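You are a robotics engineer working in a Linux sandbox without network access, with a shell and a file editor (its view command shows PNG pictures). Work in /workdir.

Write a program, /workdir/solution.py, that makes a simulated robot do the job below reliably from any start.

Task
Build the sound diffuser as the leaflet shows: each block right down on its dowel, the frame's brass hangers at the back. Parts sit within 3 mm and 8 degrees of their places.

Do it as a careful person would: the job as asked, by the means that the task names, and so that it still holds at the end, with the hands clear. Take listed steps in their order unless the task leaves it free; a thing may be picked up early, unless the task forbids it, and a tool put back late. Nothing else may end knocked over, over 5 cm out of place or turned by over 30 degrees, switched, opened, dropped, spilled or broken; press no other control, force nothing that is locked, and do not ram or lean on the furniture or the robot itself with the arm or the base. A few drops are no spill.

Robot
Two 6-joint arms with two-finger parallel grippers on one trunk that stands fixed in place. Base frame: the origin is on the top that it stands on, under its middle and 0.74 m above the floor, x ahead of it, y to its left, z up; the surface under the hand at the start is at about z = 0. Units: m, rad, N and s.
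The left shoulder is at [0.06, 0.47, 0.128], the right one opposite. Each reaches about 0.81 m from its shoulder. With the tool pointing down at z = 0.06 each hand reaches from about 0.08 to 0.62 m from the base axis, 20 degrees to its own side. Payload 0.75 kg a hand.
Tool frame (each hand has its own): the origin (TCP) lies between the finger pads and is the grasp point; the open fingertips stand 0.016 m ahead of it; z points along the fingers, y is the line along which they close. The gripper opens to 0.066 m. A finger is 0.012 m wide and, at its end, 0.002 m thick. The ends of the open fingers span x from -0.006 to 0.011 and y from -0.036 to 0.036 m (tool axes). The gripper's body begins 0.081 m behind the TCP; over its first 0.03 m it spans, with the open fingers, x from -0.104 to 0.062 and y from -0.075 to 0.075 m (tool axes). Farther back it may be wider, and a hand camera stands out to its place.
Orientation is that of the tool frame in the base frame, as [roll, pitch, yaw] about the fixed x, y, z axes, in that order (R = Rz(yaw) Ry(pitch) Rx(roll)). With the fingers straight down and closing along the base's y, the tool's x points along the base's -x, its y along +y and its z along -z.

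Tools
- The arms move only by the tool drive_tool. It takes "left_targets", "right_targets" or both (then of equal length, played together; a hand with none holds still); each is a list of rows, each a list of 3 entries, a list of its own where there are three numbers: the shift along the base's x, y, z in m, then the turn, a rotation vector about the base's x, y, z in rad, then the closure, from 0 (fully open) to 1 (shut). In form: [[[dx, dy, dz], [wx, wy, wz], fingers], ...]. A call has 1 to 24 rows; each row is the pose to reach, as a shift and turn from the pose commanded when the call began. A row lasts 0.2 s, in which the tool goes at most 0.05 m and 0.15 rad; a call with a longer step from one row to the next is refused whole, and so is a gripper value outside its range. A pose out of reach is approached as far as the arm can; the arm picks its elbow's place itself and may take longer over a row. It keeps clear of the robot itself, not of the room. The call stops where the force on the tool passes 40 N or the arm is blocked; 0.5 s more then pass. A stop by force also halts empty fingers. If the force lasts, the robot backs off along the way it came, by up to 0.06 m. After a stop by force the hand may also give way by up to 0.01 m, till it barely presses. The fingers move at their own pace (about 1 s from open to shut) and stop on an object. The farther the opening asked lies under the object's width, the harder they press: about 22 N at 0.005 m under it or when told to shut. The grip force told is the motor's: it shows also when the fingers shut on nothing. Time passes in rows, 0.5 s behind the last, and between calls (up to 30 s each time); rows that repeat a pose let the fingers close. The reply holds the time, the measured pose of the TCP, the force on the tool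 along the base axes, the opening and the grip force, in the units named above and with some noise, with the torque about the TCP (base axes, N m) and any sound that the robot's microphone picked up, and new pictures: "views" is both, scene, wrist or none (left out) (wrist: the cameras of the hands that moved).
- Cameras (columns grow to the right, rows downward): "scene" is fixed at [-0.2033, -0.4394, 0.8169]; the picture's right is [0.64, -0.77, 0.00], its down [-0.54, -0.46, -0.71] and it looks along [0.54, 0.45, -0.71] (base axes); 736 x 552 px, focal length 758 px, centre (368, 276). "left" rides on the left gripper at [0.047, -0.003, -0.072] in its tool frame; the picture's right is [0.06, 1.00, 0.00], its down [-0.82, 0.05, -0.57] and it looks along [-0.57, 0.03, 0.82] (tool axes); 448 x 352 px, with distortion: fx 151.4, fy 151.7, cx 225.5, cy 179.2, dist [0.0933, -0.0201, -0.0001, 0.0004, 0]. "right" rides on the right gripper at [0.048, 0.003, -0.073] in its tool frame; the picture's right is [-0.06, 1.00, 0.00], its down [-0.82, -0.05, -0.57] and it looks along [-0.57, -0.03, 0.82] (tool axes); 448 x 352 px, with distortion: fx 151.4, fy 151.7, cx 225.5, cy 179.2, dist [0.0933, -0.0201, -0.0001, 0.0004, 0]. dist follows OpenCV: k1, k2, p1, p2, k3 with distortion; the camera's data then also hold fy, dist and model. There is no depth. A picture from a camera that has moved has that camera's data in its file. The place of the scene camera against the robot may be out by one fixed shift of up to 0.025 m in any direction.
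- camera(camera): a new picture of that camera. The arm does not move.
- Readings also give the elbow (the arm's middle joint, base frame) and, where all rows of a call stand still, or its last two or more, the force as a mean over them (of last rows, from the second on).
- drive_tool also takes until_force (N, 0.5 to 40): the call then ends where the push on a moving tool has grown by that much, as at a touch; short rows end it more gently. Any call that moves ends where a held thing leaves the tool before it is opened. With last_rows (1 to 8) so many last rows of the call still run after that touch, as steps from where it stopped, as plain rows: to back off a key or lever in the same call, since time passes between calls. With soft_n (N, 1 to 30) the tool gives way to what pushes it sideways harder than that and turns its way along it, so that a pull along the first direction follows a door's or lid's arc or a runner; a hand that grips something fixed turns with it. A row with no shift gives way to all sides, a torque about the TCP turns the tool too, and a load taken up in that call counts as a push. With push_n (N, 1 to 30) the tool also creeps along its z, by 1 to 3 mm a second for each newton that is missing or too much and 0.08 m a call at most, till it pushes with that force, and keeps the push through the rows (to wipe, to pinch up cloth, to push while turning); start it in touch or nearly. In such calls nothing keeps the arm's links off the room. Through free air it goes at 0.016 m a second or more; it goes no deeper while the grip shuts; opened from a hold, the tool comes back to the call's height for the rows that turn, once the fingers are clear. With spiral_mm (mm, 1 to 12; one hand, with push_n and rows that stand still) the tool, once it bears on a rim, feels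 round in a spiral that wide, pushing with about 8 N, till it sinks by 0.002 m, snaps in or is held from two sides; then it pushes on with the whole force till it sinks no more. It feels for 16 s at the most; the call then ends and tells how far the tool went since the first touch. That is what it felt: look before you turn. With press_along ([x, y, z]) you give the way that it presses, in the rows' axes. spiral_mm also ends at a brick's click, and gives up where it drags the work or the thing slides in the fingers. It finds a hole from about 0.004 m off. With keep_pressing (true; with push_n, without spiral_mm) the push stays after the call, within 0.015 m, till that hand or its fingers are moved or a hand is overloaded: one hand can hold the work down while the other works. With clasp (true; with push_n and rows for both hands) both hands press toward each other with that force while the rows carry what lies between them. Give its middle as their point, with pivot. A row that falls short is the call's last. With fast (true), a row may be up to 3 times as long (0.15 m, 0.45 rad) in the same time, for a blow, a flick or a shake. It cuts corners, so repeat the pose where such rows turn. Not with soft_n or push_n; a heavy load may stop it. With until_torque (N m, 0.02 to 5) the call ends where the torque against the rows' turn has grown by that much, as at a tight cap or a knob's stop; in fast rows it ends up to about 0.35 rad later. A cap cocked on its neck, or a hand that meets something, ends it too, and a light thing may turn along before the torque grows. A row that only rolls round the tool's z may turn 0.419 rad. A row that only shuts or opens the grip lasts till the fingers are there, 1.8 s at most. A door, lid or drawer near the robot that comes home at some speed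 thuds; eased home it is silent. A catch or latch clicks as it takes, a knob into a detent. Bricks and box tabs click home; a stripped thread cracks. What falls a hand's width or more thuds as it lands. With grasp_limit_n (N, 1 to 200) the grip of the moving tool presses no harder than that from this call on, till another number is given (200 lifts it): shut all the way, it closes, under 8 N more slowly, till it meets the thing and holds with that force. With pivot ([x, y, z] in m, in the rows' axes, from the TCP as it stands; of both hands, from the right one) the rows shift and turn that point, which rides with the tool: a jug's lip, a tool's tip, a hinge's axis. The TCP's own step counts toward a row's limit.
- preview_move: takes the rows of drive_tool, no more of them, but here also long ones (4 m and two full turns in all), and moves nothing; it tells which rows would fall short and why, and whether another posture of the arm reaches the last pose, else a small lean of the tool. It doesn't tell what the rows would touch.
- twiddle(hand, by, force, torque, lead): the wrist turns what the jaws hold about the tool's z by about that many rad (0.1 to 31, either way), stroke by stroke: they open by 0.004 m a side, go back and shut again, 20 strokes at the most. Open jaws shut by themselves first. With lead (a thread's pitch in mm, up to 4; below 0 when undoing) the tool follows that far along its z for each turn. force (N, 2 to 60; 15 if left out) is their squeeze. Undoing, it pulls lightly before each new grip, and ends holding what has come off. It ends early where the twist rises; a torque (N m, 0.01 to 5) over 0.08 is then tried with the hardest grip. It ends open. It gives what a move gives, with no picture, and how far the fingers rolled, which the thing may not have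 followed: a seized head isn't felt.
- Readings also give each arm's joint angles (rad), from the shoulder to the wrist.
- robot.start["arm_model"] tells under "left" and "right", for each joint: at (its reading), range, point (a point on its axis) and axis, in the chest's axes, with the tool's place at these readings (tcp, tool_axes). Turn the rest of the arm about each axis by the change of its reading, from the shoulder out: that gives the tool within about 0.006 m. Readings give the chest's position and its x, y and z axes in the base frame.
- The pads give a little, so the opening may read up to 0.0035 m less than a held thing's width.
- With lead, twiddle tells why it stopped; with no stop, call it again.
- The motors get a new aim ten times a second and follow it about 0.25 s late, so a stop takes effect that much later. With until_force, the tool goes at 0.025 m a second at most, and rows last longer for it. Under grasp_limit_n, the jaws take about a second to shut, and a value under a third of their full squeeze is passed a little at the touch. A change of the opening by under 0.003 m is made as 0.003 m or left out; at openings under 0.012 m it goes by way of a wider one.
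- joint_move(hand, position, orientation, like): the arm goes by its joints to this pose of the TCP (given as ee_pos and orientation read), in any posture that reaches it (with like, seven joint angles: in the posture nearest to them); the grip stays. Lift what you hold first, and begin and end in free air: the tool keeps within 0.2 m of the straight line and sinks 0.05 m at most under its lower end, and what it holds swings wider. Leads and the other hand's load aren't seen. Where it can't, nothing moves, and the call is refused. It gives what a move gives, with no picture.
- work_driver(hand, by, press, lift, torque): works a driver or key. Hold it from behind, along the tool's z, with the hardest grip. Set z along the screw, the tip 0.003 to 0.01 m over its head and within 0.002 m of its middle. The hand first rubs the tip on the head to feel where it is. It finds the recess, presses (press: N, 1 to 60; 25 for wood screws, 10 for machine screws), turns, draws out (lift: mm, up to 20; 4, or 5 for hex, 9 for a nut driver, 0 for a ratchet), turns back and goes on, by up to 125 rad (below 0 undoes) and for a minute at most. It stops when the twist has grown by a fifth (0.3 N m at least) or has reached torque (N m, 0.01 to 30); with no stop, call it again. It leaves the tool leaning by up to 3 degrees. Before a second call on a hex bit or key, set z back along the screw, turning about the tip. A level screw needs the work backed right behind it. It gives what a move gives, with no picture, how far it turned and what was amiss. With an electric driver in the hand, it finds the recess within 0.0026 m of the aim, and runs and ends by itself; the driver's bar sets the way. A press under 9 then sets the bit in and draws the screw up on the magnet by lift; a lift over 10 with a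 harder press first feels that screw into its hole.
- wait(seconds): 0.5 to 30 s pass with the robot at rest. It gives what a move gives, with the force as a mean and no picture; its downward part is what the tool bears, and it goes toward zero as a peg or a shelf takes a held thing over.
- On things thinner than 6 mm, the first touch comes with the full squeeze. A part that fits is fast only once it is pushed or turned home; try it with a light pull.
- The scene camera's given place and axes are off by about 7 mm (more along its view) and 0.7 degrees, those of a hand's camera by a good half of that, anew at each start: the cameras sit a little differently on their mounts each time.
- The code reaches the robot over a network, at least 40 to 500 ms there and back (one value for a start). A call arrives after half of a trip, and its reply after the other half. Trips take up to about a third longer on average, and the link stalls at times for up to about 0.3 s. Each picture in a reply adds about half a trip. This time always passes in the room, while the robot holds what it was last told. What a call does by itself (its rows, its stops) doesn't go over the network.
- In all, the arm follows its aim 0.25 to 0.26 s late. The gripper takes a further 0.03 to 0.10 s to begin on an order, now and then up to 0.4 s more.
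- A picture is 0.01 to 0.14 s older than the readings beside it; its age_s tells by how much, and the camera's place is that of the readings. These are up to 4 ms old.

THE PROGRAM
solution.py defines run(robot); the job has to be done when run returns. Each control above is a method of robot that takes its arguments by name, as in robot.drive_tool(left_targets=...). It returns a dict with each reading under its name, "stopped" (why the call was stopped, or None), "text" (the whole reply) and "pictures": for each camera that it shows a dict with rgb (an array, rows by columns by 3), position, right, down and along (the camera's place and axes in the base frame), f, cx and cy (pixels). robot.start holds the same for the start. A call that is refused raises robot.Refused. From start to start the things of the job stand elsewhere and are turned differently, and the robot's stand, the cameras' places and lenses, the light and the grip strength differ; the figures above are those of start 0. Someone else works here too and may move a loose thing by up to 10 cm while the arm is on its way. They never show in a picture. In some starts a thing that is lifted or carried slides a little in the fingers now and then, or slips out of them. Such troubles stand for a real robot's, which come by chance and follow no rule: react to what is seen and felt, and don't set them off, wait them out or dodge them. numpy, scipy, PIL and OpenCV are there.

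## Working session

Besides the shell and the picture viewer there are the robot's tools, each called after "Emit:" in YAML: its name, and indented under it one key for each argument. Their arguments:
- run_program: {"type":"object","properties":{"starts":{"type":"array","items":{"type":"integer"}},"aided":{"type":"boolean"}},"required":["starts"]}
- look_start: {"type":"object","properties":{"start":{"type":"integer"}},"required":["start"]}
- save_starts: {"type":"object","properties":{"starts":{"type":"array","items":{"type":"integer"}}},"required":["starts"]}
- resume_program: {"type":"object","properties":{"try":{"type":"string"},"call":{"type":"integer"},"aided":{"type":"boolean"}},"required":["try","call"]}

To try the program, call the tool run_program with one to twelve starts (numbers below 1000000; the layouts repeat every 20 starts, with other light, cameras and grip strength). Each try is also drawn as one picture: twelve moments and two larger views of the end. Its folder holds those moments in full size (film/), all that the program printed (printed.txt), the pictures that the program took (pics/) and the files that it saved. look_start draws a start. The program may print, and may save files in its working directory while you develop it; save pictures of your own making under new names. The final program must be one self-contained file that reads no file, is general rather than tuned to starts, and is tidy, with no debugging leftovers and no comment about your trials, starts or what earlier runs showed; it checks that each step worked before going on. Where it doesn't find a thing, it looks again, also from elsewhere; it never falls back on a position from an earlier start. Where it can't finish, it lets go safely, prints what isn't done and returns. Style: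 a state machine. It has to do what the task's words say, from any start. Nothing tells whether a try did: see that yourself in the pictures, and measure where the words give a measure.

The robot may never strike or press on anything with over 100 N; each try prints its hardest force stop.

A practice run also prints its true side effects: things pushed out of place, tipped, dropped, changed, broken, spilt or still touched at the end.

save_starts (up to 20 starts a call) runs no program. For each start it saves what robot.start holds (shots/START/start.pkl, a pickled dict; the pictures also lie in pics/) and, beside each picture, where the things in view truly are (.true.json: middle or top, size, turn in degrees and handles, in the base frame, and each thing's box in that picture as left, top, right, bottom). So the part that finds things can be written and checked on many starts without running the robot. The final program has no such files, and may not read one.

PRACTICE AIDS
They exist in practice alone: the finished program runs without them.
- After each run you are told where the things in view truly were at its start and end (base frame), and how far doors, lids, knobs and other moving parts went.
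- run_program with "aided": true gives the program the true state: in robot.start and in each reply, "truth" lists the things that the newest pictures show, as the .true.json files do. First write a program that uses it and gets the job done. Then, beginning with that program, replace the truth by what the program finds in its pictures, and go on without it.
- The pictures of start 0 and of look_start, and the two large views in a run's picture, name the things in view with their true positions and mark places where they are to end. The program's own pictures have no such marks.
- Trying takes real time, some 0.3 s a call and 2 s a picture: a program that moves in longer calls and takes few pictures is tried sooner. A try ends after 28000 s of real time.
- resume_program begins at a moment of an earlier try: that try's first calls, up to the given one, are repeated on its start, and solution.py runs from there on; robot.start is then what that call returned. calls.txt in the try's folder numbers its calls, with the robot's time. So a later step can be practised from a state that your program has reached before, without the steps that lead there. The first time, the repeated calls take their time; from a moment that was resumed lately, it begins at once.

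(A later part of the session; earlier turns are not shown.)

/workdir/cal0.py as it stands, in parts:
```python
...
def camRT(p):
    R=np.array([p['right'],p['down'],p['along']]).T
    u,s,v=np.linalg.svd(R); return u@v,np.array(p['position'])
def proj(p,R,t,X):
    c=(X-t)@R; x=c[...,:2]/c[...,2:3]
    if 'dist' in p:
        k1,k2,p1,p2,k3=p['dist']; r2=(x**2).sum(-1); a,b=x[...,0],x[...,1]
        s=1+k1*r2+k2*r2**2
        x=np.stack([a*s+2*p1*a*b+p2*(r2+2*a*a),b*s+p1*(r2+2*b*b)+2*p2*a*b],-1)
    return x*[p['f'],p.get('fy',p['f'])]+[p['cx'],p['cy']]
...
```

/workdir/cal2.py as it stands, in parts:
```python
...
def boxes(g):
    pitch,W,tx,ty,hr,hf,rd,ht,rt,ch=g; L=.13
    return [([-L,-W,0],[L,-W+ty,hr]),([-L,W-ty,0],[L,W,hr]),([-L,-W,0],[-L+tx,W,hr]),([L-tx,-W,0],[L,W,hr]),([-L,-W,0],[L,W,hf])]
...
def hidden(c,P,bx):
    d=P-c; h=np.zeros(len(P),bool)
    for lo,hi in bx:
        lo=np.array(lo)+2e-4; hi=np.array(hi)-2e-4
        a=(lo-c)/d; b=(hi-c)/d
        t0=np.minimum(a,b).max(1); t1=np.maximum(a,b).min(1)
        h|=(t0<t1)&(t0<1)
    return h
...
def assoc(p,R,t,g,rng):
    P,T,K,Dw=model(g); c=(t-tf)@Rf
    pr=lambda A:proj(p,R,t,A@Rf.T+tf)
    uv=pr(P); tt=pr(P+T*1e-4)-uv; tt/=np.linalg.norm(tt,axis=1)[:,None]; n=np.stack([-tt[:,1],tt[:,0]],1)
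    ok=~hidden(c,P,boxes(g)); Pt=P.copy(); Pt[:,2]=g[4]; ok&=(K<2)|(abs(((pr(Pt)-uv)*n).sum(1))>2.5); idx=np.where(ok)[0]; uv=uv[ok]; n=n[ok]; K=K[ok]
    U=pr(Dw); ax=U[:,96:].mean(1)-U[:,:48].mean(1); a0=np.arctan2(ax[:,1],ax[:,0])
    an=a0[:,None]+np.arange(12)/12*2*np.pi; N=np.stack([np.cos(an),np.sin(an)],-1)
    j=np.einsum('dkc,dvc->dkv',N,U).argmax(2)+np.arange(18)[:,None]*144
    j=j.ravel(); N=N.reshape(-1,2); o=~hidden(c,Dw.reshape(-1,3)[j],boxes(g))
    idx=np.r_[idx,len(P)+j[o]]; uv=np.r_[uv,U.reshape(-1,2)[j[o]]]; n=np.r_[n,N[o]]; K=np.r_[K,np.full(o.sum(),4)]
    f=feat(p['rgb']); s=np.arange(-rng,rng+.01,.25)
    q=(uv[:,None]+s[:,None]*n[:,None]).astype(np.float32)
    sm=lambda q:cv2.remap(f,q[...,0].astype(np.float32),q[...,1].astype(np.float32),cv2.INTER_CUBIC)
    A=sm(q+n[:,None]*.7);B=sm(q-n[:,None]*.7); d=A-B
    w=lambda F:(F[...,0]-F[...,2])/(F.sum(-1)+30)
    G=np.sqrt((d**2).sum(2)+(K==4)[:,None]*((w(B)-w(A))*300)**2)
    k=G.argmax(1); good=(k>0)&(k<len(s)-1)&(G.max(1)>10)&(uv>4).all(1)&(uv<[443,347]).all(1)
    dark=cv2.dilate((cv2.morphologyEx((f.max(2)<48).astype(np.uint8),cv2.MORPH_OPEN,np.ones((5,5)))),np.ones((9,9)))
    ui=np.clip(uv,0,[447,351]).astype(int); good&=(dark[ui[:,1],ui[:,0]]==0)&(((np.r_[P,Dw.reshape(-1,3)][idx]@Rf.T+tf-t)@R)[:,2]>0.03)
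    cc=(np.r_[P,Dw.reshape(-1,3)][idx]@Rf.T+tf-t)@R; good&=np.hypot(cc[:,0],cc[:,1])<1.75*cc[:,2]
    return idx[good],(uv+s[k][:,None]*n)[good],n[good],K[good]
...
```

View /workdir/v/a.png

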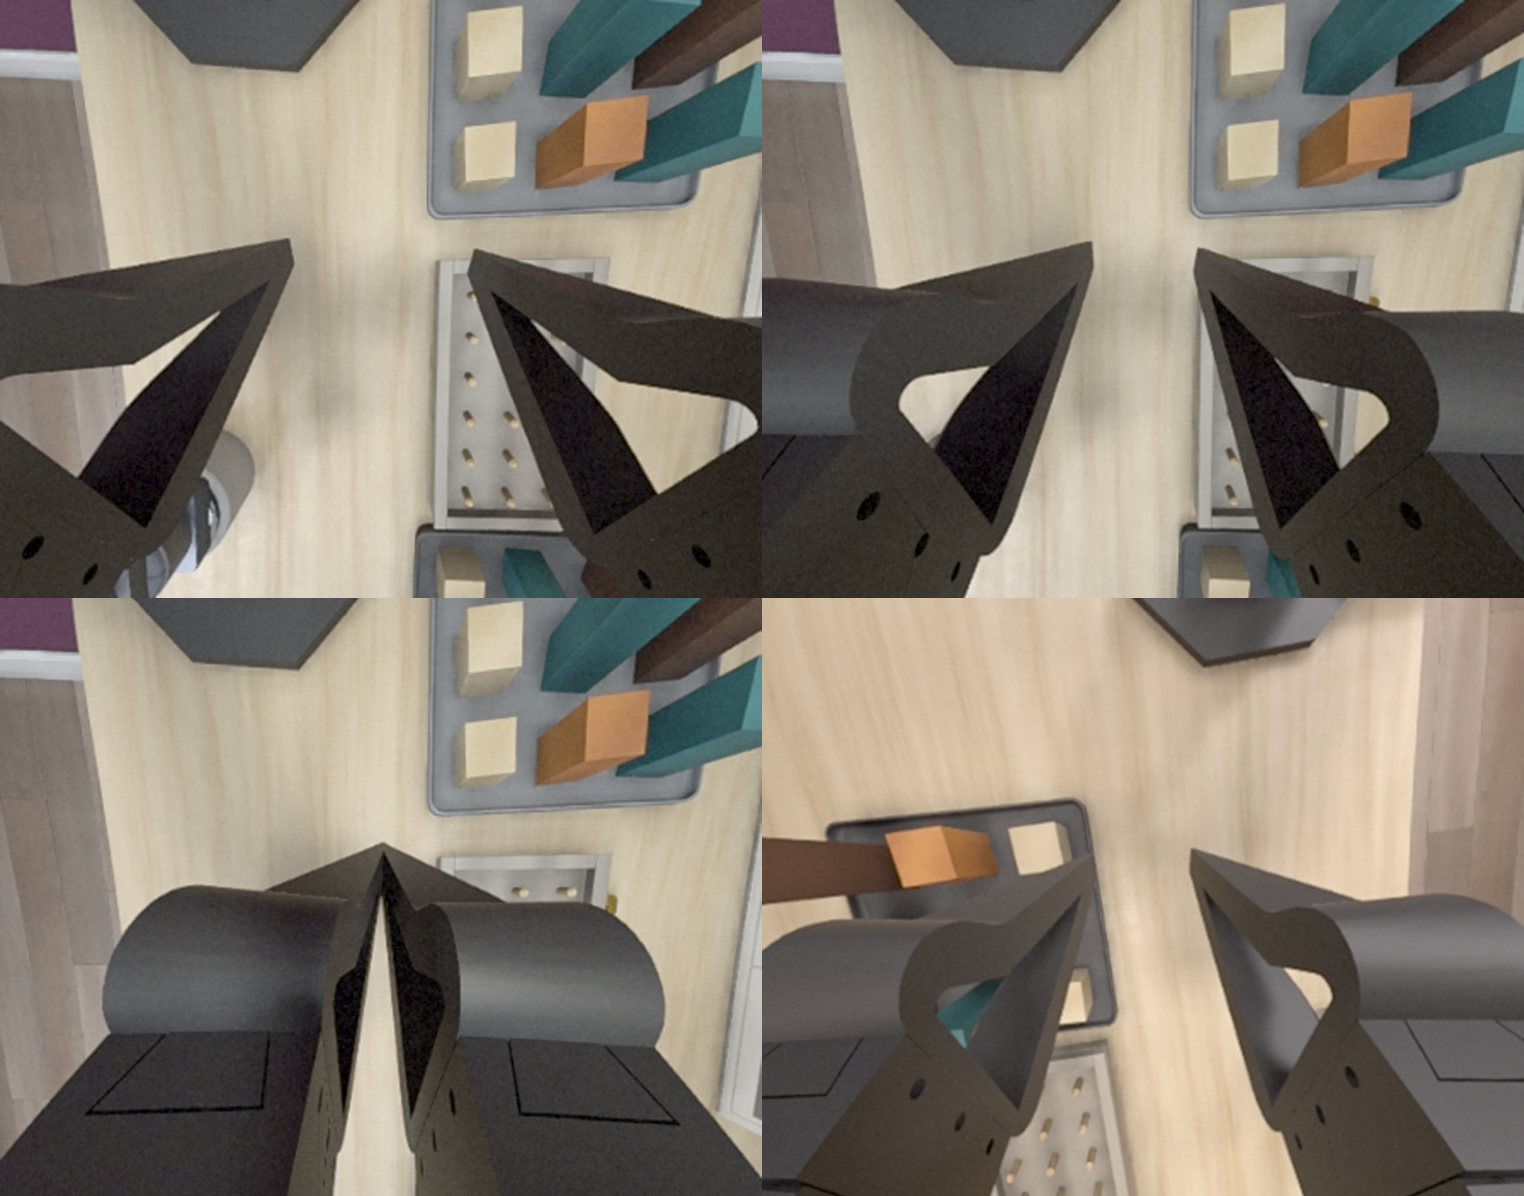

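```bash
cd /workdir; cat > f2.py <<'E'
import pickle,cv2,numpy as np
from cal0 import camRT,Ro
np.set_printoptions(suppress=True,linewidth=170)
ims=[]
for i in range(20):
    s=pickle.load(open(f'shots/{i}/start.pkl','rb')); o=[]
    for h in ('left','right'):
        p=s['pictures'][h]; R,t=camRT(p); Rm=Ro.from_euler('xyz',s[h+'_orientation']).as_matrix()
        o+=[((Rm.T@(t-s[h+'_ee_pos']))*1e3).round(1),np.degrees(Ro.from_matrix(Rm.T@R).as_rotvec()).round(1),p['f']]
        if i<10:
            im=(255*(p['rgb'][100:,:,::-1]/255.)**0.6).astype(np.uint8).copy(); cv2.putText(im,f'{i}{h[0]}',(5,20),0,.6,(0,255,255),1); ims.append(cv2.resize(im,None,fx=.85,fy=.85))
    if i<10: print(i,*o)
cv2.imwrite('v/a.png',np.vstack([np.hstack(ims[k*4:k*4+4]) for k in range(5)]))
E
python3 f2.py
```

```text
0 [ 46.6  -3.7 -71.6] [-28.  -26.5  83.7] 151.4 [ 48.2   2.7 -73.2] [-26.7 -28.5  90.2] 151.4
1 [ 47.1  -3.3 -72.4] [-28.2 -26.3  83.7] 151.4 [ 48.2   2.9 -73.3] [-27.  -28.4  90.3] 151.4
2 [ 48.4  -2.4 -72.3] [-28.1 -26.4  83.7] 151.4 [ 47.5   3.2 -73.1] [-26.9 -28.5  90.2] 151.4
3 [ 46.6  -3.  -72.3] [-28.  -26.4  83.6] 151.4 [ 48.    2.4 -73.4] [-26.9 -28.4  90.2] 151.4
4 [ 46.7  -2.5 -72.4] [-28.2 -26.4  83.5] 151.4 [ 47.8   2.6 -73.1] [-27.  -28.6  90.1] 151.4
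5 [ 46.5  -3.3 -72.7] [-28.2 -26.5  83.6] 151.4 [ 47.9   2.6 -73.4] [-26.9 -28.6  90.1] 151.4
6 [ 46.7  -3.3 -72.5] [-28.1 -26.4  83.6] 151.4 [ 48.    2.2 -73.3] [-26.9 -28.4  90.1] 151.4
7 [ 47.4  -4.  -72.4] [-28.1 -26.5  83.6] 151.4 [ 48.1   2.8 -72.9] [-26.9 -28.5  90.2] 151.4
8 [ 48.2  -3.7 -72.5] [-28.1 -26.3  83.6] 151.4 [ 48.    2.9 -73.3] [-26.8 -28.4  90.2] 151.4
9 [ 48.1  -3.6 -72.4] [-28.1 -26.4  83.7] 151.4 [ 47.5   2.9 -71.9] [-26.9 -28.5  90.2] 151.4
```

View /workdir/v/a.png

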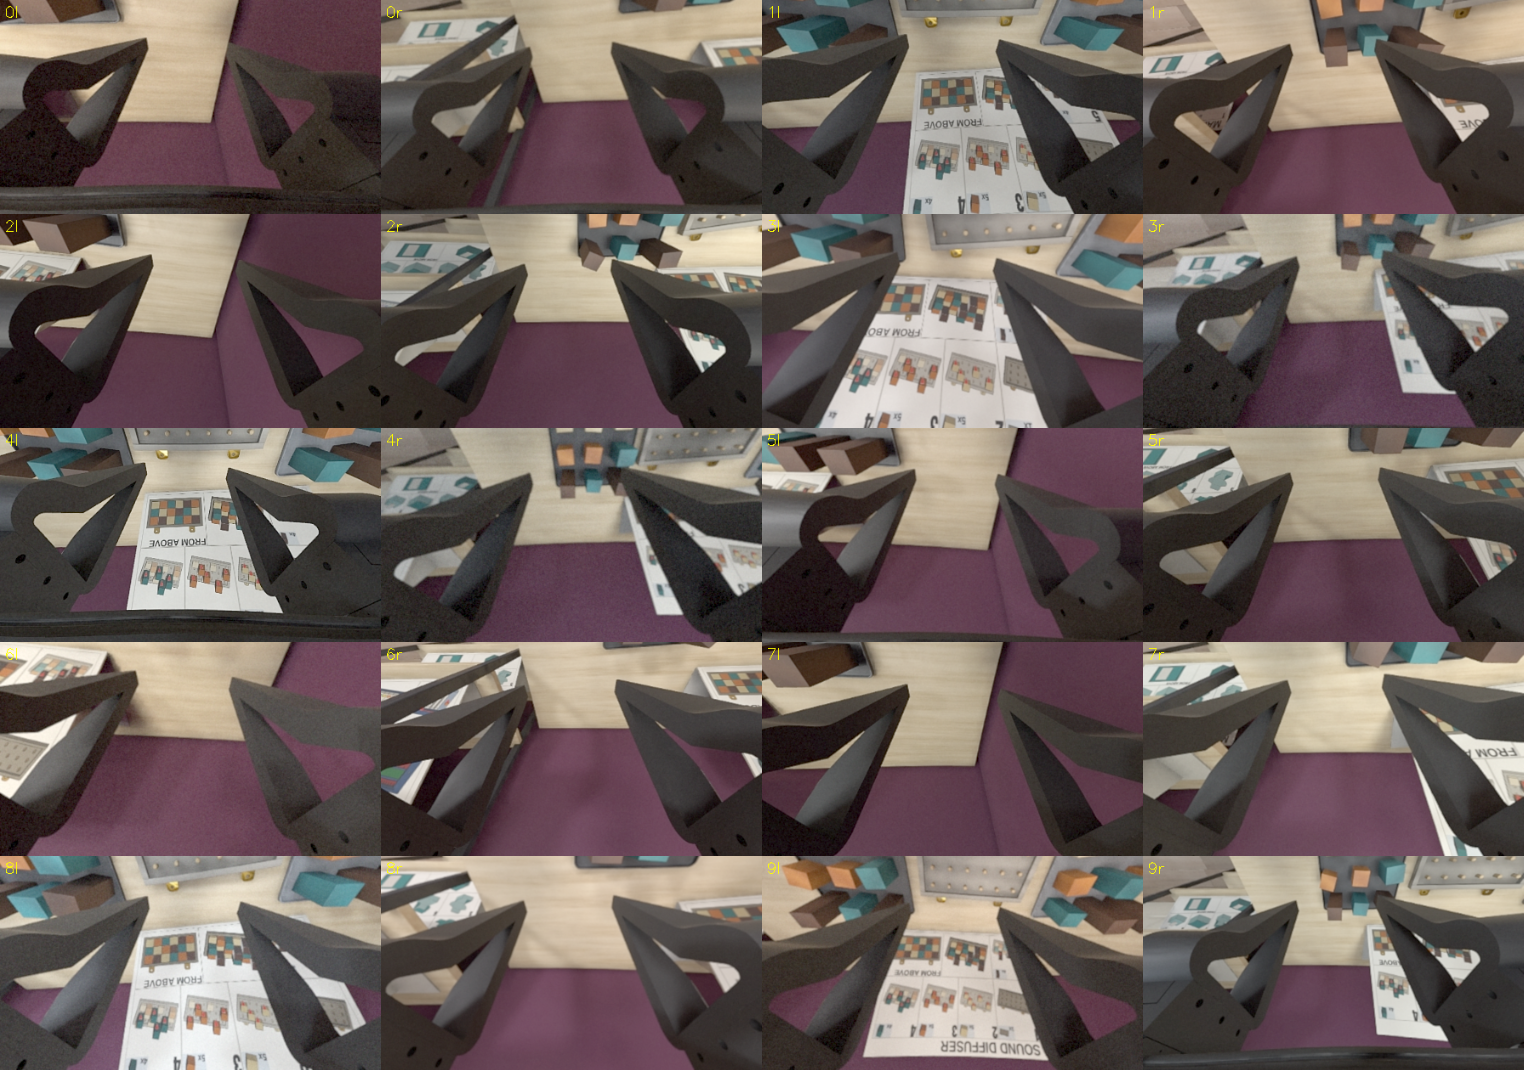

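```bash
cd /workdir; cat > f3.py <<'E'
import pickle,cv2,numpy as np
from cal0 import camRT,Ro,proj
from scipy.optimize import least_squares
np.set_printoptions(suppress=True,linewidth=170,precision=2)
cams=[]  # (h, [(pic,opening)])
M={}
for h in('left','right'):
    Rs=[];ts=[]
    for run in('005_start1','005_start4','005_start14'):
        st,LOG=pickle.load(open(f'runs/{run}/log.pkl','rb'))
        cams.append((h,[(L['r']['pictures'][h],L['r'][h+'_opening']) for L in LOG if L['tag']=='finger' and L['h']==h][:4]))
    for i in range(20):
        s=pickle.load(open(f'shots/{i}/start.pkl','rb')); p=s['pictures'][h]; R,t=camRT(p); Rm=Ro.from_euler('xyz',s[h+'_orientation']).as_matrix()
        Rs.append(Rm.T@R); ts.append(Rm.T@(t-s[h+'_ee_pos']))
        if i not in(1,4,14): cams.append((h,[(p,s[h+'_opening'])]))
    M[h]=(Ro.from_matrix(Rs).mean().as_matrix(),np.mean(ts,0)); print(h,M[h][1]*1e3,np.std(ts,0)*1e3)
def mount(h,x): R,t=M[h]; return R@Ro.from_rotvec(x[:3]).as_matrix(),t+R@x[3:]
p0=cams[0][1][0][0]
obs={'A':[(290,239),(474,249)],'B':[(293,264),(468,273)],'C':[(205,470),(553,480)],'D':[(100,272),(660,298)]}
V=[]
for k,o in obs.items():
    f=lambda v:np.r_[(proj(p0,*mount('left',np.array([0,0,0,0,0,.004])),np.array([[v[0],-.033-v[1],v[2]],[v[0],.033+v[1],v[2]]]))-np.array(o)/1.7).ravel(),(v[1]-(.016 if k=='D' else 0))*1e4]
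    r=least_squares(f,[0,0,0]); V.append(r.x); print(k,r.x*1e3,r.fun)
V=np.array(V); V0=V.copy()
def pts(V,op):
    A,B,C,D=V; P=[];T=[]
    for sg in(-1,1):
        for a,b,n in((D,A,14),(A,B,3),(B,C,20)):
            u=((np.arange(n)+1)/(n+1))[:,None]; q=a+(b-a)*u; q[:,1]=sg*(q[:,1]+op/2); P.append(q); T.append(np.tile((b-a)*[1,sg,1]*sg,(n,1)))
    return np.concatenate(P),np.concatenate(T)
def prof(p,R,t,P,T,rng):
    uv=proj(p,R,t,P); tt=proj(p,R,t,P+T*1e-3)-uv; tt/=np.linalg.norm(tt,axis=1)[:,None]; n=np.stack([-tt[:,1],tt[:,0]],1)
    f=cv2.GaussianBlur(p['rgb'].astype(np.float32),(0,0),.6); s=np.arange(-rng,rng+.01,.2); q=uv[:,None]+s[:,None]*n[:,None]
    sm=lambda q:cv2.remap(f,q[...,0].astype(np.float32),q[...,1].astype(np.float32),cv2.INTER_CUBIC)
    return uv,n,s,np.linalg.norm(sm(q+.7*n[:,None])-sm(q-.7*n[:,None]),axis=2)
SG=np.array([.007,.007,.007,.002,.002,.007])
X=np.zeros((len(cams),6))
for c,(h,pp) in enumerate(cams):   # coarse
    p,op=pp[0]; P,T=pts(V,op); f=cv2.GaussianBlur(np.sqrt(p['rgb'].astype(np.float32)),(0,0),1.5)
    G=np.sqrt(np.sqrt((cv2.Sobel(f,-1,1,0)**2+cv2.Sobel(f,-1,0,1)**2).sum(2))); best=(-1,0)
    for a in np.arange(-.007,.0071,.0007):
      for b in np.arange(-.007,.0071,.0007):
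        d=np.zeros((25,3)); d[:,0]=a;d[:,1]=b;d[:,2]=np.linspace(-.018,.018,25)
        R,t=M[h]; u=np.clip(proj(p,R,t,P[None]-(d@R.T)[:,None]).round().astype(int),0,[447,351]); sc=G[u[...,1],u[...,0]].mean(1)
        if sc.max()>best[0]: best=(sc.max(),d[sc.argmax()])
    X[c,3:]=best[1]
for it,rng in enumerate([4,4,3,2,2,1.5,1.5]):
    A=[]
    for c,(h,pp) in enumerate(cams):
        for p,op in pp:
            P,T=pts(V,op); uv,n,s,G=prof(p,*mount(h,X[c]),P,T,rng); k=G.argmax(1); ok=(k>0)&(k<len(s)-1)&(G.max(1)>15)
            if op<.05: ok[:7]=False; ok[37:44]=False
            A.append((c,h,p,op,ok,uv+s[k][:,None]*n,n))
    def res(v):
        V=v[:12].reshape(4,3); X=v[12:].reshape(-1,6)
        o=np.concatenate([((proj(p,*mount(h,X[c]),pts(V,op)[0])-uv)*n).sum(1)[ok] for c,h,p,op,ok,uv,n in A])
        o=np.sign(o)*np.sqrt(2*(np.sqrt(1+(o/.3)**2)-1))*.7
        return np.r_[o,(X/SG).ravel(),(V-V0).ravel()/.005,(V[2,2]-V0[2,2])*1e4,(V[3,2]-V0[3,2])*1e4]
    r=least_squares(res,np.r_[V.ravel(),X.ravel()],x_scale=1e-3,max_nfev=5); V=r.x[:12].reshape(4,3); X=r.x[12:].reshape(-1,6)
    print(it,(V*1e3).ravel(),np.median(abs(r.fun[:-260])))
print('mean',X.mean(0)*1e3,'sd',X.std(0)*1e3); print(X[[0,1,2,3,20,21,22,23]]*1e3); print(X[:,5]*1e3)
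pickle.dump((V,X,M),open('fing.pkl','wb'))
E
time python3 f3.py
```

```text
left [ 47.62  -3.2  -72.38] [0.89 0.6  0.22]
right [ 47.82   2.85 -73.14] [0.29 0.39 0.33]
A [ 9.23  0.   20.1 ] [ 1.68 -0.07  1.45  0.22  0.05]
B [ 0.01  0.   19.1 ] [ 1.69 -0.04  1.46  0.2   0.05]
C [-10.68  -0.   -45.3 ] [-0.59  0.08 -0.53 -0.14 -0.03]
D [ 20.38  16.01 -27.65] [ 1.52 -0.72  1.46  0.93  0.07]
0 [  8.27   0.27  18.72  -1.41  -0.19  17.44 -22.03   4.98 -45.3   17.72  19.94 -27.65] 0.3420111465649145
1 [  8.46   0.21  18.38  -1.32  -0.18  17.34 -24.71   6.38 -45.3   17.37  21.22 -27.65] 0.33738370336637347
2 [  8.65   0.25  18.06  -1.11  -0.17  16.97 -24.39   6.36 -45.3   17.59  20.76 -27.65] 0.3712671481857446
3 [  8.69   0.19  17.93  -1.11  -0.16  17.08 -24.45   6.36 -45.29  17.39  21.36 -27.65] 0.3791723173190642
4 [  8.72   0.2   17.91  -1.09  -0.17  16.91 -24.4    6.36 -45.29  17.49  21.06 -27.65] 0.3836419744810739
5 [  8.7    0.21  17.9   -1.11  -0.16  16.93 -24.35   6.34 -45.29  17.43  21.23 -27.65] 0.26951237689890933
6 [  8.72   0.22  17.87  -1.08  -0.17  16.92 -24.34   6.33 -45.29  17.43  21.21 -27.65] 0.2597371721495165
mean [-0.2   1.14  0.4   0.43 -0.05 -0.63] sd [3.16 5.33 4.01 2.1  2.57 5.06]
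[[-3.74  5.42  4.06  0.48  2.2   2.04]
 [-1.52 12.51  1.87  3.08  4.6  -7.75]
 [ 0.93 -1.85  5.78  0.51 -5.15 -1.29]
 [-2.25  7.34  3.08  3.21  2.61 -9.37]
 [-5.22 -0.14 -3.2   1.55 -0.15 -3.35]
 [-4.05 -1.89  1.44 -2.23 -1.86  3.94]
 [-3.55 -3.69  2.13 -0.69 -0.84 -0.56]
 [ 0.66 -5.59  0.26  2.03 -1.08 -7.62]]
[ 2.04 -7.75 -1.29 -9.37 -2.95  8.68 -8.03  5.27  3.14  3.09  1.02 -0.91 -0.67  0.76 -0.34 10.12  3.25  2.61 -6.92 -8.45 -3.35  3.94 -0.56 -7.62 -1.84 -3.44  0.56  2.87
  7.15  0.68 -8.36 -3.96  3.55 -1.99  5.28  1.93 -7.48  5.31 -3.73 -7.42]
real	1m3.255s
user	1m10.629s
sys	0m0.212s
```

```bash
cd /workdir; cat > col0.py <<'E'
import pickle,cv2,numpy as np,json,itertools
from cal0 import camRT,Ro,proj
rows=[]
def ref(rgb):
    f=cv2.blur(rgb.astype(np.float32),(3,3))[::2,::2].reshape(-1,3)+4
    a=np.log(f[:,0]/f[:,1]); b=np.log(f[:,2]/f[:,1]); v=f[:,1]
    m=(a>-.05)&(a<.35)&(b<-.15)&(b>-.65)&(v>np.percentile(v,60))
    return np.median(f[m],0) if m.sum()>200 else None
def doit(p,things,cam):
    R,t=camRT(p); w=ref(p['rgb'])
    if w is None: return
    rows.append(('table',cam,w,w,0))
    H,W=p['rgb'].shape[:2]; f=cv2.blur(p['rgb'].astype(np.float32),(3,3))+4
    for th in things:
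        b=th['box']
        if b[0]<2 or b[1]<2 or b[2]>W-3 or b[3]>(H-3 if cam=='scene' else 150): continue
        Rb=Ro.from_euler('z',th['yaw'],degrees=True).as_matrix(); hs=np.array(th['size'])/2; c=np.array(th['centre'])
        u=proj(p,R,t,c+(np.array(list(itertools.product((-1,1),repeat=3)))*hs)@Rb.T)
        sh=(np.array(b[:2])+b[2:])/2-(u.min(0)+u.max(0))/2
        P=[(c+[0,0,hs[2]],0)]
        for n in np.r_[Rb.T[:2],-Rb.T[:2]]:
            if n@(t-c)/np.linalg.norm(t-c)>.45 and 'frame' not in th['name']: P.append((c+n*.019+[0,0,hs[2]-.012],1))
        if 'frame' in th['name']: P=[(c+Rb@[x,.005,0],0) for x in (-.08,0,.08)]
        for X,k in P:
            x,y=(proj(p,R,t,X)+sh).round().astype(int); rows.append((th['name'],cam,f[y,x],w,k))
for i in range(20):
    s=pickle.load(open(f'shots/{i}/start.pkl','rb'))
    for cam in s['pictures']: doit(s['pictures'][cam],json.load(open(f'shots/{i}/pics/000_{cam}.true.json'))['things'],cam)
for run in('004_start0','005_start1','005_start4','005_start14'):
    st,LOG=pickle.load(open(f'runs/{run}/log.pkl','rb'))
    for L in LOG:
        pp=L['r'].get('pictures',{})
        if len(pp)==1 and L['tag']!='finger':
            if run=='005_start1' and len(rows)%7==0: print(L['h'],ref(pp[L['h']]['rgb']),end=';')
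            if 'box' in L['r']['truth'][0]: doit(pp[L['h']],L['r']['truth'],L['h'])
print(L['r']['truth'][0])
col={'table':(0,0,0),'diffuser frame':(150,150,150),'short block':(0,200,230),'medium block':(0,100,255),'long block':(170,170,0),'extra long block':(120,0,120)}
im=np.full((700,1400,3),255,np.uint8)
for n,cam,c,w,k in rows:
    for o,cc in((0,c),(700,c/w)):
        a=np.log(cc[0]/cc[1]);b=np.log(cc[2]/cc[1]); cv2.circle(im,(int(o+380+a*280),int(300-b*280)),2+k,col[n],-1 if k==0 else 1)
for o in(0,700):
    for v in np.arange(-1,1.1,.25): cv2.line(im,(int(o+380+v*280),0),(int(o+380+v*280),700),(230,230,230) if v else (0,0,0)); cv2.line(im,(o,int(300-v*280)),(o+700,int(300-v*280)),(230,230,230) if v else (0,0,0))
cv2.imwrite('v/a.png',im)
for n in col:
  for k in(0,1):
    v=np.array([np.r_[np.log(c[0]/w[0]*w[1]/c[1]),np.log(c[2]/w[2]*w[1]/c[1]),c[1]/w[1]] for m,cam,c,w,kk in rows if m==n and kk==k])
    if len(v): print(n,k,len(v),np.percentile(v,[10,50,90],axis=0).T.round(2).tolist())
E
python3 col0.py
```

```text
Traceback (most recent call last):
  File "/workdir/col0.py", line 28, in <module>
    for cam in s['pictures']: doit(s['pictures'][cam],json.load(open(f'shots/{i}/pics/000_{cam}.true.json'))['things'],cam)
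                              ~~~~^^^^^^^^^^^^^^^^^^^^^^^^^^^^^^^^^^^^^^^^^^^^^^^^^^^^^^^^^^^^^^^^^^^^^^^^^^^^^^^^^^^^^^^^^
  File "/workdir/col0.py", line 15, in doit
    b=th['box']
      ~~^^^^^^^
KeyError: 'box'
```

View /workdir/v/a.png

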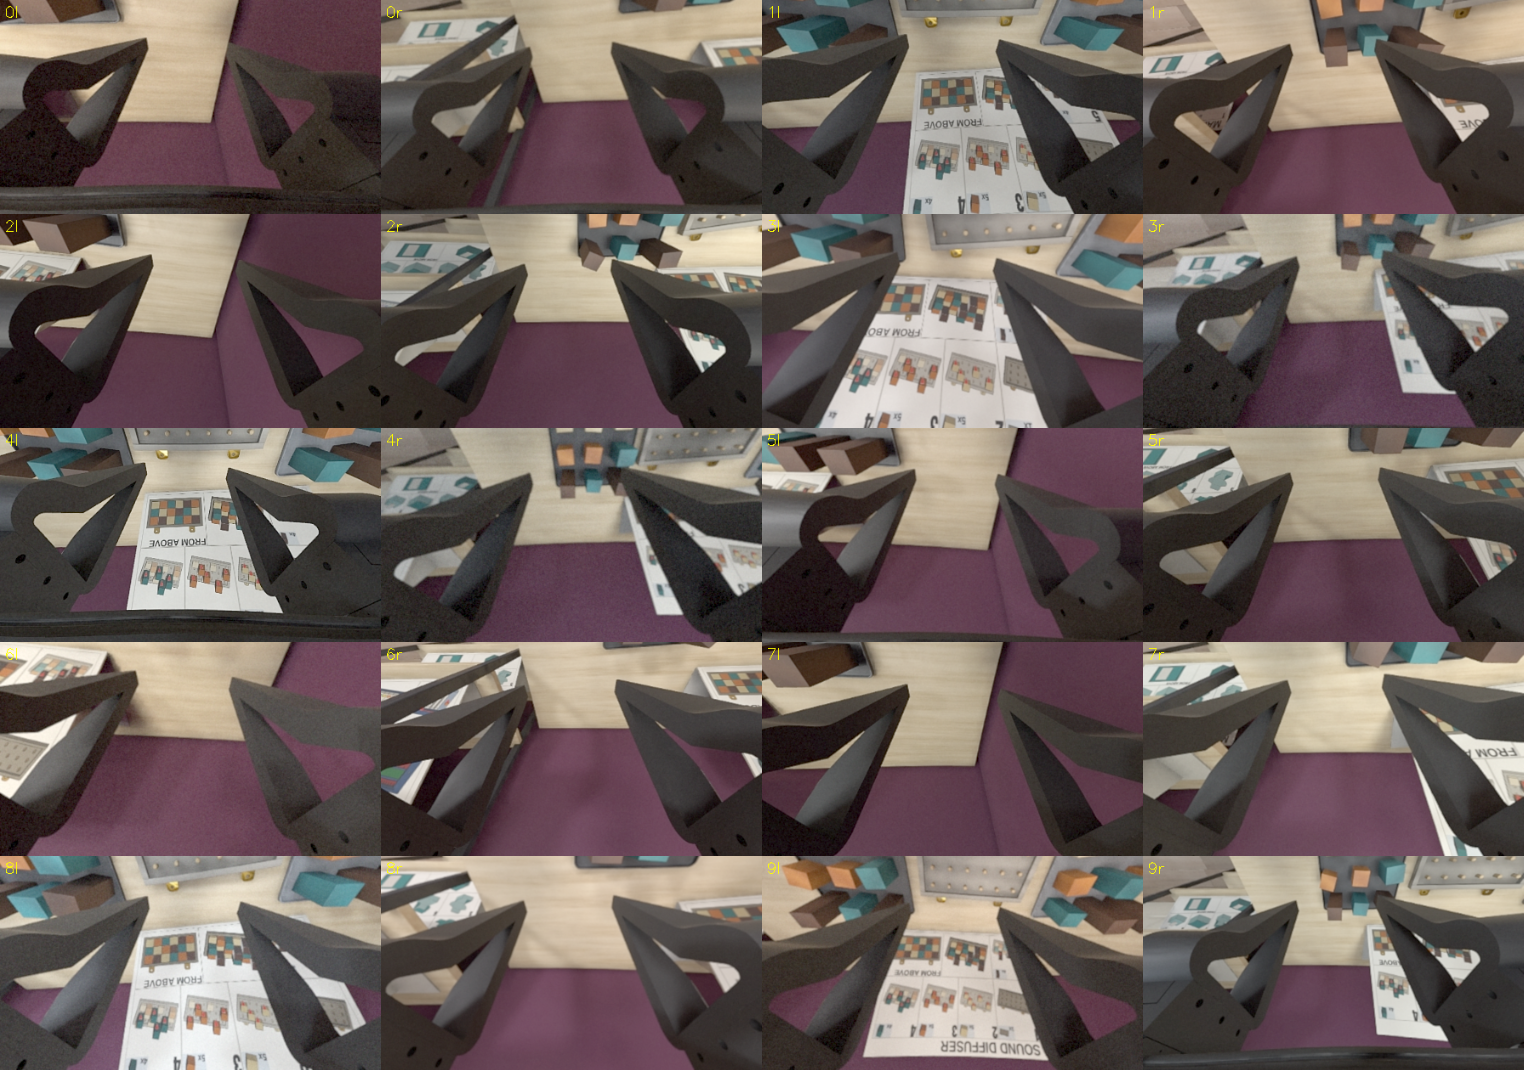

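```bash
cd /workdir; sed -i "s/        b=th\['box'\]/        if 'box' not in th: continue\n        b=th['box']/" col0.py; python3 col0.py
```

```text
{'name': 'diffuser frame', 'centre': [0.28, 0.06, 0.016], 'size': [0.26, 0.168, 0.031], 'yaw': -90.0, 'tilt': 0, 'foot_top_z': [0.0, 0.031]}
table 0 60 [[0.0, 0.0, 0.0], [0.0, 0.0, 0.0], [1.0, 1.0, 1.0]]
diffuser frame 0 63 [[-0.07, -0.05, -0.03], [0.1, 0.13, 0.16], [0.46, 0.65, 0.75]]
short block 0 54 [[-0.02, 0.0, 0.01], [-0.08, -0.05, -0.01], [1.03, 1.09, 1.25]]
short block 1 33 [[-0.01, 0.0, 0.02], [-0.06, -0.03, -0.0], [0.51, 0.57, 0.67]]
medium block 0 147 [[0.33, 0.4, 0.44], [-0.5, -0.37, -0.2], [0.53, 0.63, 0.76]]
medium block 1 107 [[0.4, 0.45, 0.49], [-0.65, -0.55, -0.45], [0.26, 0.38, 0.47]]
long block 0 115 [[-0.78, -0.66, -0.54], [0.22, 0.25, 0.26], [0.52, 0.65, 0.76]]
long block 1 95 [[-0.95, -0.87, -0.77], [0.2, 0.24, 0.28], [0.29, 0.37, 0.44]]
extra long block 0 95 [[0.08, 0.15, 0.25], [-0.02, 0.07, 0.13], [0.32, 0.37, 0.47]]
extra long block 1 84 [[0.24, 0.29, 0.34], [-0.13, -0.07, 0.01], [0.15, 0.2, 0.24]]
```

```bash
mkdir -p /workdir/src; cd /workdir/src; cat > 00_head.py <<'E'
"""Builds the sound diffuser: eighteen blocks go on the dowels of a frame, shortest first.

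The arms' readings are only roughly true, so all fine work is done by sight. Each picture of a hand
camera is matched against the edges of the frame, the blocks and the fingers, and one Kalman filter
keeps the places of the things together with the errors of the arms and of the cameras' mounts.
"""
import itertools

import cv2
import numpy as np
from scipy.spatial.transform import Rotation

# The kinds of block in the order of the leaflet's steps, and its view from above (back row first).
SHORT, MEDIUM, LONG, EXTRA = range(4)
NAMES = ("short", "medium", "long", "extra long")
LENGTHS = (0.030, 0.055, 0.080, 0.105)
LEAFLET = ((EXTRA, MEDIUM, LONG, SHORT, EXTRA, MEDIUM),
           (SHORT, LONG, EXTRA, MEDIUM, SHORT, LONG),
           (MEDIUM, EXTRA, SHORT, LONG, MEDIUM, SHORT))

# Colours: those of the four kinds (bare wood looks like a short block), then the frame's, then any.
WOOD, GREY, ANY = SHORT, 4, 5

# Sizes of the parts in m. The frame's x runs along its rows, its y towards the hangers.
HALF = 0.019
PITCH = 0.0391
FRAME_OUTER = np.array([0.1299, 0.0711])
FRAME_INNER = np.array([0.1180, 0.0593])
FLOOR_Z, RIM_Z, DOWEL_Z = 0.016, 0.025, 0.031
DOWEL_RADIUS = 0.0038
TRAY_Z = 0.004

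# The outline of a finger in tool axes, y counted from its pad: knuckle, both corners of the tip, root.
FINGER = np.array([[0.0174, 0.0212, -0.0277], [0.0087, 0.0002, 0.0179],
                   [-0.0011, -0.0002, 0.0169], [-0.0243, 0.0063, -0.0453]])
FULL_OPENING = 0.066

DEG = np.pi / 180
UP = np.array([0.0, 0.0, 1.0])


# ---------------------------------------------------------------- poses

def turn(vector):
    """The rotation matrix of a rotation vector."""
    return cv2.Rodrigues(np.asarray(vector, float))[0]


def pose(rotation=None, place=None):
    matrix = np.eye(4)
    if rotation is not None:
        matrix[:3, :3] = rotation
    if place is not None:
        matrix[:3, 3] = place
    return matrix


def upright(x, y, z, yaw):
    return pose(turn(UP * yaw), (x, y, z))


def inverse(matrix):
    return pose(matrix[:3, :3].T, -matrix[:3, :3].T @ matrix[:3, 3])


def carry(matrix, points):
    return points @ matrix[:3, :3].T + matrix[:3, 3]


def nudged(matrix, step):
    """The pose shifted by step[:3] and turned about its own origin by step[3:]."""
    return pose(turn(step[3:]) @ matrix[:3, :3], matrix[:3, 3] + step[:3])


def raised(matrix, height):
    return pose(None, UP * height) @ matrix


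def gap(goal, matrix):
    """The step by which matrix has to be nudged to become goal."""
    spin = Rotation.from_matrix(goal[:3, :3] @ matrix[:3, :3].T).as_rotvec()
    return np.r_[goal[:3, 3] - matrix[:3, 3], spin]


def yaw_of(matrix):
    return np.arctan2(matrix[1, 0] - matrix[0, 1], matrix[0, 0] + matrix[1, 1])


def tilt_of(matrix):
    return np.arccos(np.clip(matrix[2, 2], -1, 1))


def wrapped(angle, period=2 * np.pi):
    return (angle + period / 2) % period - period / 2


def length(vectors):
    return np.linalg.norm(vectors, axis=-1)


def unit(vectors):
    return vectors / (length(vectors)[..., None] + 1e-12)


def spread(shift, spin):
    """Six standard deviations of a pose from those of its place and of its turn."""
    return np.r_[np.broadcast_to(shift, 3), np.broadcast_to(spin, 3)]


def twist_map(axes, origin):
    """Maps a step in these axes and about this origin to a step in base axes about the base's origin."""
    matrix = np.zeros((6, 6))
    matrix[:3, :3] = matrix[3:, 3:] = axes
    matrix[:3, 3:] = np.cross(origin, axes.T).T
    return matrix
E
cat > 10_things.py <<'E'


# ---------------------------------------------------------------- the things

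def along(start, end, count):
    """Points spread over a line, clear of its ends, and the line's direction at each."""
    start, end = np.asarray(start, float), np.asarray(end, float)
    shares = (np.arange(count)[:, None] + 1) / (count + 1)
    return start + shares * (end - start), np.tile(unit(end - start), (count, 1))


def box_edges(low, high, spacing):
    """Points on the twelve edges of a box, with the edge's direction and its two faces' normals."""
    points, directions, normals = [], [], []
    for axis in range(3):
        others = [other for other in range(3) if other != axis]
        count = max(3, round((high[axis] - low[axis]) / spacing))
        for signs in itertools.product((-1, 1), repeat=2):
            start, end = np.array(low), np.array(high)
            for other, sign in zip(others, signs):
                start[other] = end[other] = high[other] if sign > 0 else low[other]
            line = along(start, end, count)
            points.append(line[0])
            directions.append(line[1])
            normals.append(np.tile(np.eye(3)[others] * np.array(signs)[:, None], (count, 1, 1)))
    return np.vstack(points), np.vstack(directions), np.vstack(normals)


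class Thing:
    """A rigid thing. Its pose is kept in the axes of its parent: the base (None), the frame or an arm."""

    def __init__(self, local):
        self.local = local
        self.parent = None
        self.slot = None        # its six numbers in the filter
        self.match = None       # the share of its edges found in the last picture; None if out of view
        self.misses = 0         # pictures in a row that should have shown it, but did not

    @property
    def pose(self):
        return self.local if self.parent is None else self.parent.pose @ self.local

    @property
    def place(self):
        return self.pose[:3, 3]


class Block(Thing):
    """A block. Its origin is the mouth of its hole, and z runs up its length."""

    def __init__(self, kind, local):
        super().__init__(local)
        self.kind = self.colour = kind
        self.length = LENGTHS[kind]
        self.cell = None
        low, high = np.array([-HALF, -HALF, 0]), np.array([HALF, HALF, self.length])
        self.boxes = [(low, high)]
        self.edges = box_edges(low, high, 0.004)[:2]

    @property
    def middle(self):
        return carry(self.pose, UP * self.length / 2)

    def marks(self):
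        """Few points for a coarse search: on the edges, and on the faces with their normals and colours."""
        low, high = self.boxes[0]
        points, normals = [], []
        for axis, sign in itertools.product(range(3), (-1, 1)):
            for shares in itertools.product((0.2, 0.8), repeat=2):
                points.append(low + (high - low) * np.insert(shares, axis, (sign + 1) / 2))
                normals.append(np.eye(3)[axis] * sign)
        return box_edges(low, high, 0.016), (np.array(points), np.array(normals), np.full(len(points), self.kind))


CELLS = list(itertools.product(range(3), range(6)))


def cell_place(cell):
    """The foot of a cell's dowel in the frame's axes."""
    return np.array([(cell[1] - 2.5) * PITCH, (1 - cell[0]) * PITCH, FLOOR_Z])


def rectangle(half, z, spacing):
    corners = [(half[0] * x, half[1] * y, z) for x, y in ((-1, -1), (1, -1), (1, 1), (-1, 1), (-1, -1))]
    lines = [along(a, b, round(length(np.subtract(b, a)) / spacing)) for a, b in zip(corners, corners[1:])]
    return np.vstack([line[0] for line in lines]), np.vstack([line[1] for line in lines])


class Frame(Thing):
    """The frame. Its origin lies on the table under the middle of the dowels."""
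    colour = GREY

    def __init__(self, local):
        super().__init__(local)
        self.seated = {}
        (a, b), (c, d) = FRAME_OUTER, FRAME_INNER
        self.boxes = [(np.array(low), np.array(high)) for low, high in (
            ((-a, -b, 0), (a, b, FLOOR_Z)), ((-a, -b, 0), (a, -d, RIM_Z)), ((-a, d, 0), (a, b, RIM_Z)),
            ((-a, -b, 0), (-c, b, RIM_Z)), ((c, -b, 0), (a, b, RIM_Z)))]
        rings = [rectangle(half, z, 0.006) for half, z in (
            (FRAME_OUTER, RIM_Z), (FRAME_INNER, RIM_Z), (FRAME_INNER, FLOOR_Z), (FRAME_OUTER, 0))]
        self.edges = np.vstack([ring[0] for ring in rings]), np.vstack([ring[1] for ring in rings])
        angles = np.arange(32) * np.pi / 16
        circle = np.c_[np.cos(angles), np.sin(angles), 0 * angles]
        height = DOWEL_Z - FLOOR_Z
        self.dowel = np.vstack([circle * DOWEL_RADIUS, circle * DOWEL_RADIUS + UP * (height - 0.0017),
                                circle * (DOWEL_RADIUS - 0.0007) + UP * height])

    def marks(self):
        """Like a block's marks, and with the tops of the blocks that the frame holds."""
        rings = [rectangle(FRAME_OUTER, RIM_Z, 0.015), rectangle(FRAME_INNER, RIM_Z, 0.02)]
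        points = list(rectangle((FRAME_OUTER + FRAME_INNER) / 2, RIM_Z, 0.04)[0])
        colours = [GREY] * len(points)
        for cell in CELLS:
            foot, block = cell_place(cell), self.seated.get(cell)
            if block:
                ring = rectangle((HALF, HALF), block.length, 0.02)
                rings.append((ring[0] + foot, ring[1]))
                points += list(ring[0] * (0.6, 0.6, 1) + foot)
                colours += [block.kind] * len(ring[0])
            else:
                points += [foot + UP * (DOWEL_Z - FLOOR_Z - 0.002)] * 3 + [foot + (0.014, 0.014, 0)]
                colours += [WOOD] * 3 + [GREY]
        lines = np.vstack([ring[0] for ring in rings]), np.vstack([ring[1] for ring in rings])
        return ((*lines, np.tile(UP, (len(lines[0]), 2, 1))),
                (np.array(points), np.tile(UP, (len(points), 1)), np.array(colours)))


def cast(things, origin, targets):
    """Casts rays through the targets. Gives for each ray the share of the way to its first hit, the
    number of the thing that it hits (or -1) and a label of the face."""
    nearest = np.full(len(targets), np.inf)
    owners = np.full(len(targets), -1)
    faces = np.zeros(len(targets), int)
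    rays = targets - origin
    directions = unit(rays)
    for number, thing in enumerate(things):
        back = inverse(thing.pose)
        start = carry(back, origin)
        for low, high in thing.boxes:
            middle = ((low + high) / 2 - start) @ back[:3, :3]
            near = np.flatnonzero((directions @ middle) ** 2 > middle @ middle - length(high - low) ** 2 / 4)
            local = rays[near] @ back[:3, :3].T + 1e-12
            first, second = (low - start) / local, (high - start) / local
            entries = np.minimum(first, second)
            entry, axis = entries.max(1), entries.argmax(1)
            hit = (entry > 0) & (entry < np.maximum(first, second).min(1)) & (entry < nearest[near])
            near, entry, axis = near[hit], entry[hit], axis[hit]
            plane = np.where(start[axis] < low[axis], low[axis], high[axis])
            nearest[near], owners[near] = entry, number
            faces[near] = (number + 1) * 100000 + axis * 10000 + np.round(plane * 1e4).astype(int)
    return nearest, owners, faces
E
cat > 20_picture.py <<'E'


# ---------------------------------------------------------------- pictures

def within(value, low, high, softness):
    """1 between the bounds, falling softly to 0 outside them."""
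    return np.clip(1 - np.maximum(low - value, value - high) / softness, 0, 1)


def table_colour(rgb):
    """The colour of the bare table in a picture that shows much of it."""
    pixels = cv2.blur(rgb.astype(np.float32), (3, 3)).reshape(-1, 3) + 4
    red, blue = np.log(pixels[:, 0] / pixels[:, 1]), np.log(pixels[:, 2] / pixels[:, 1])
    bright = (pixels[:, 1] > np.percentile(pixels[:, 1], 60)) & (red > -0.1) & (red < 0.4) & (blue > -0.75)
    return np.median(pixels[bright & (blue < np.percentile(blue[bright], 70))], axis=0)


class Picture:
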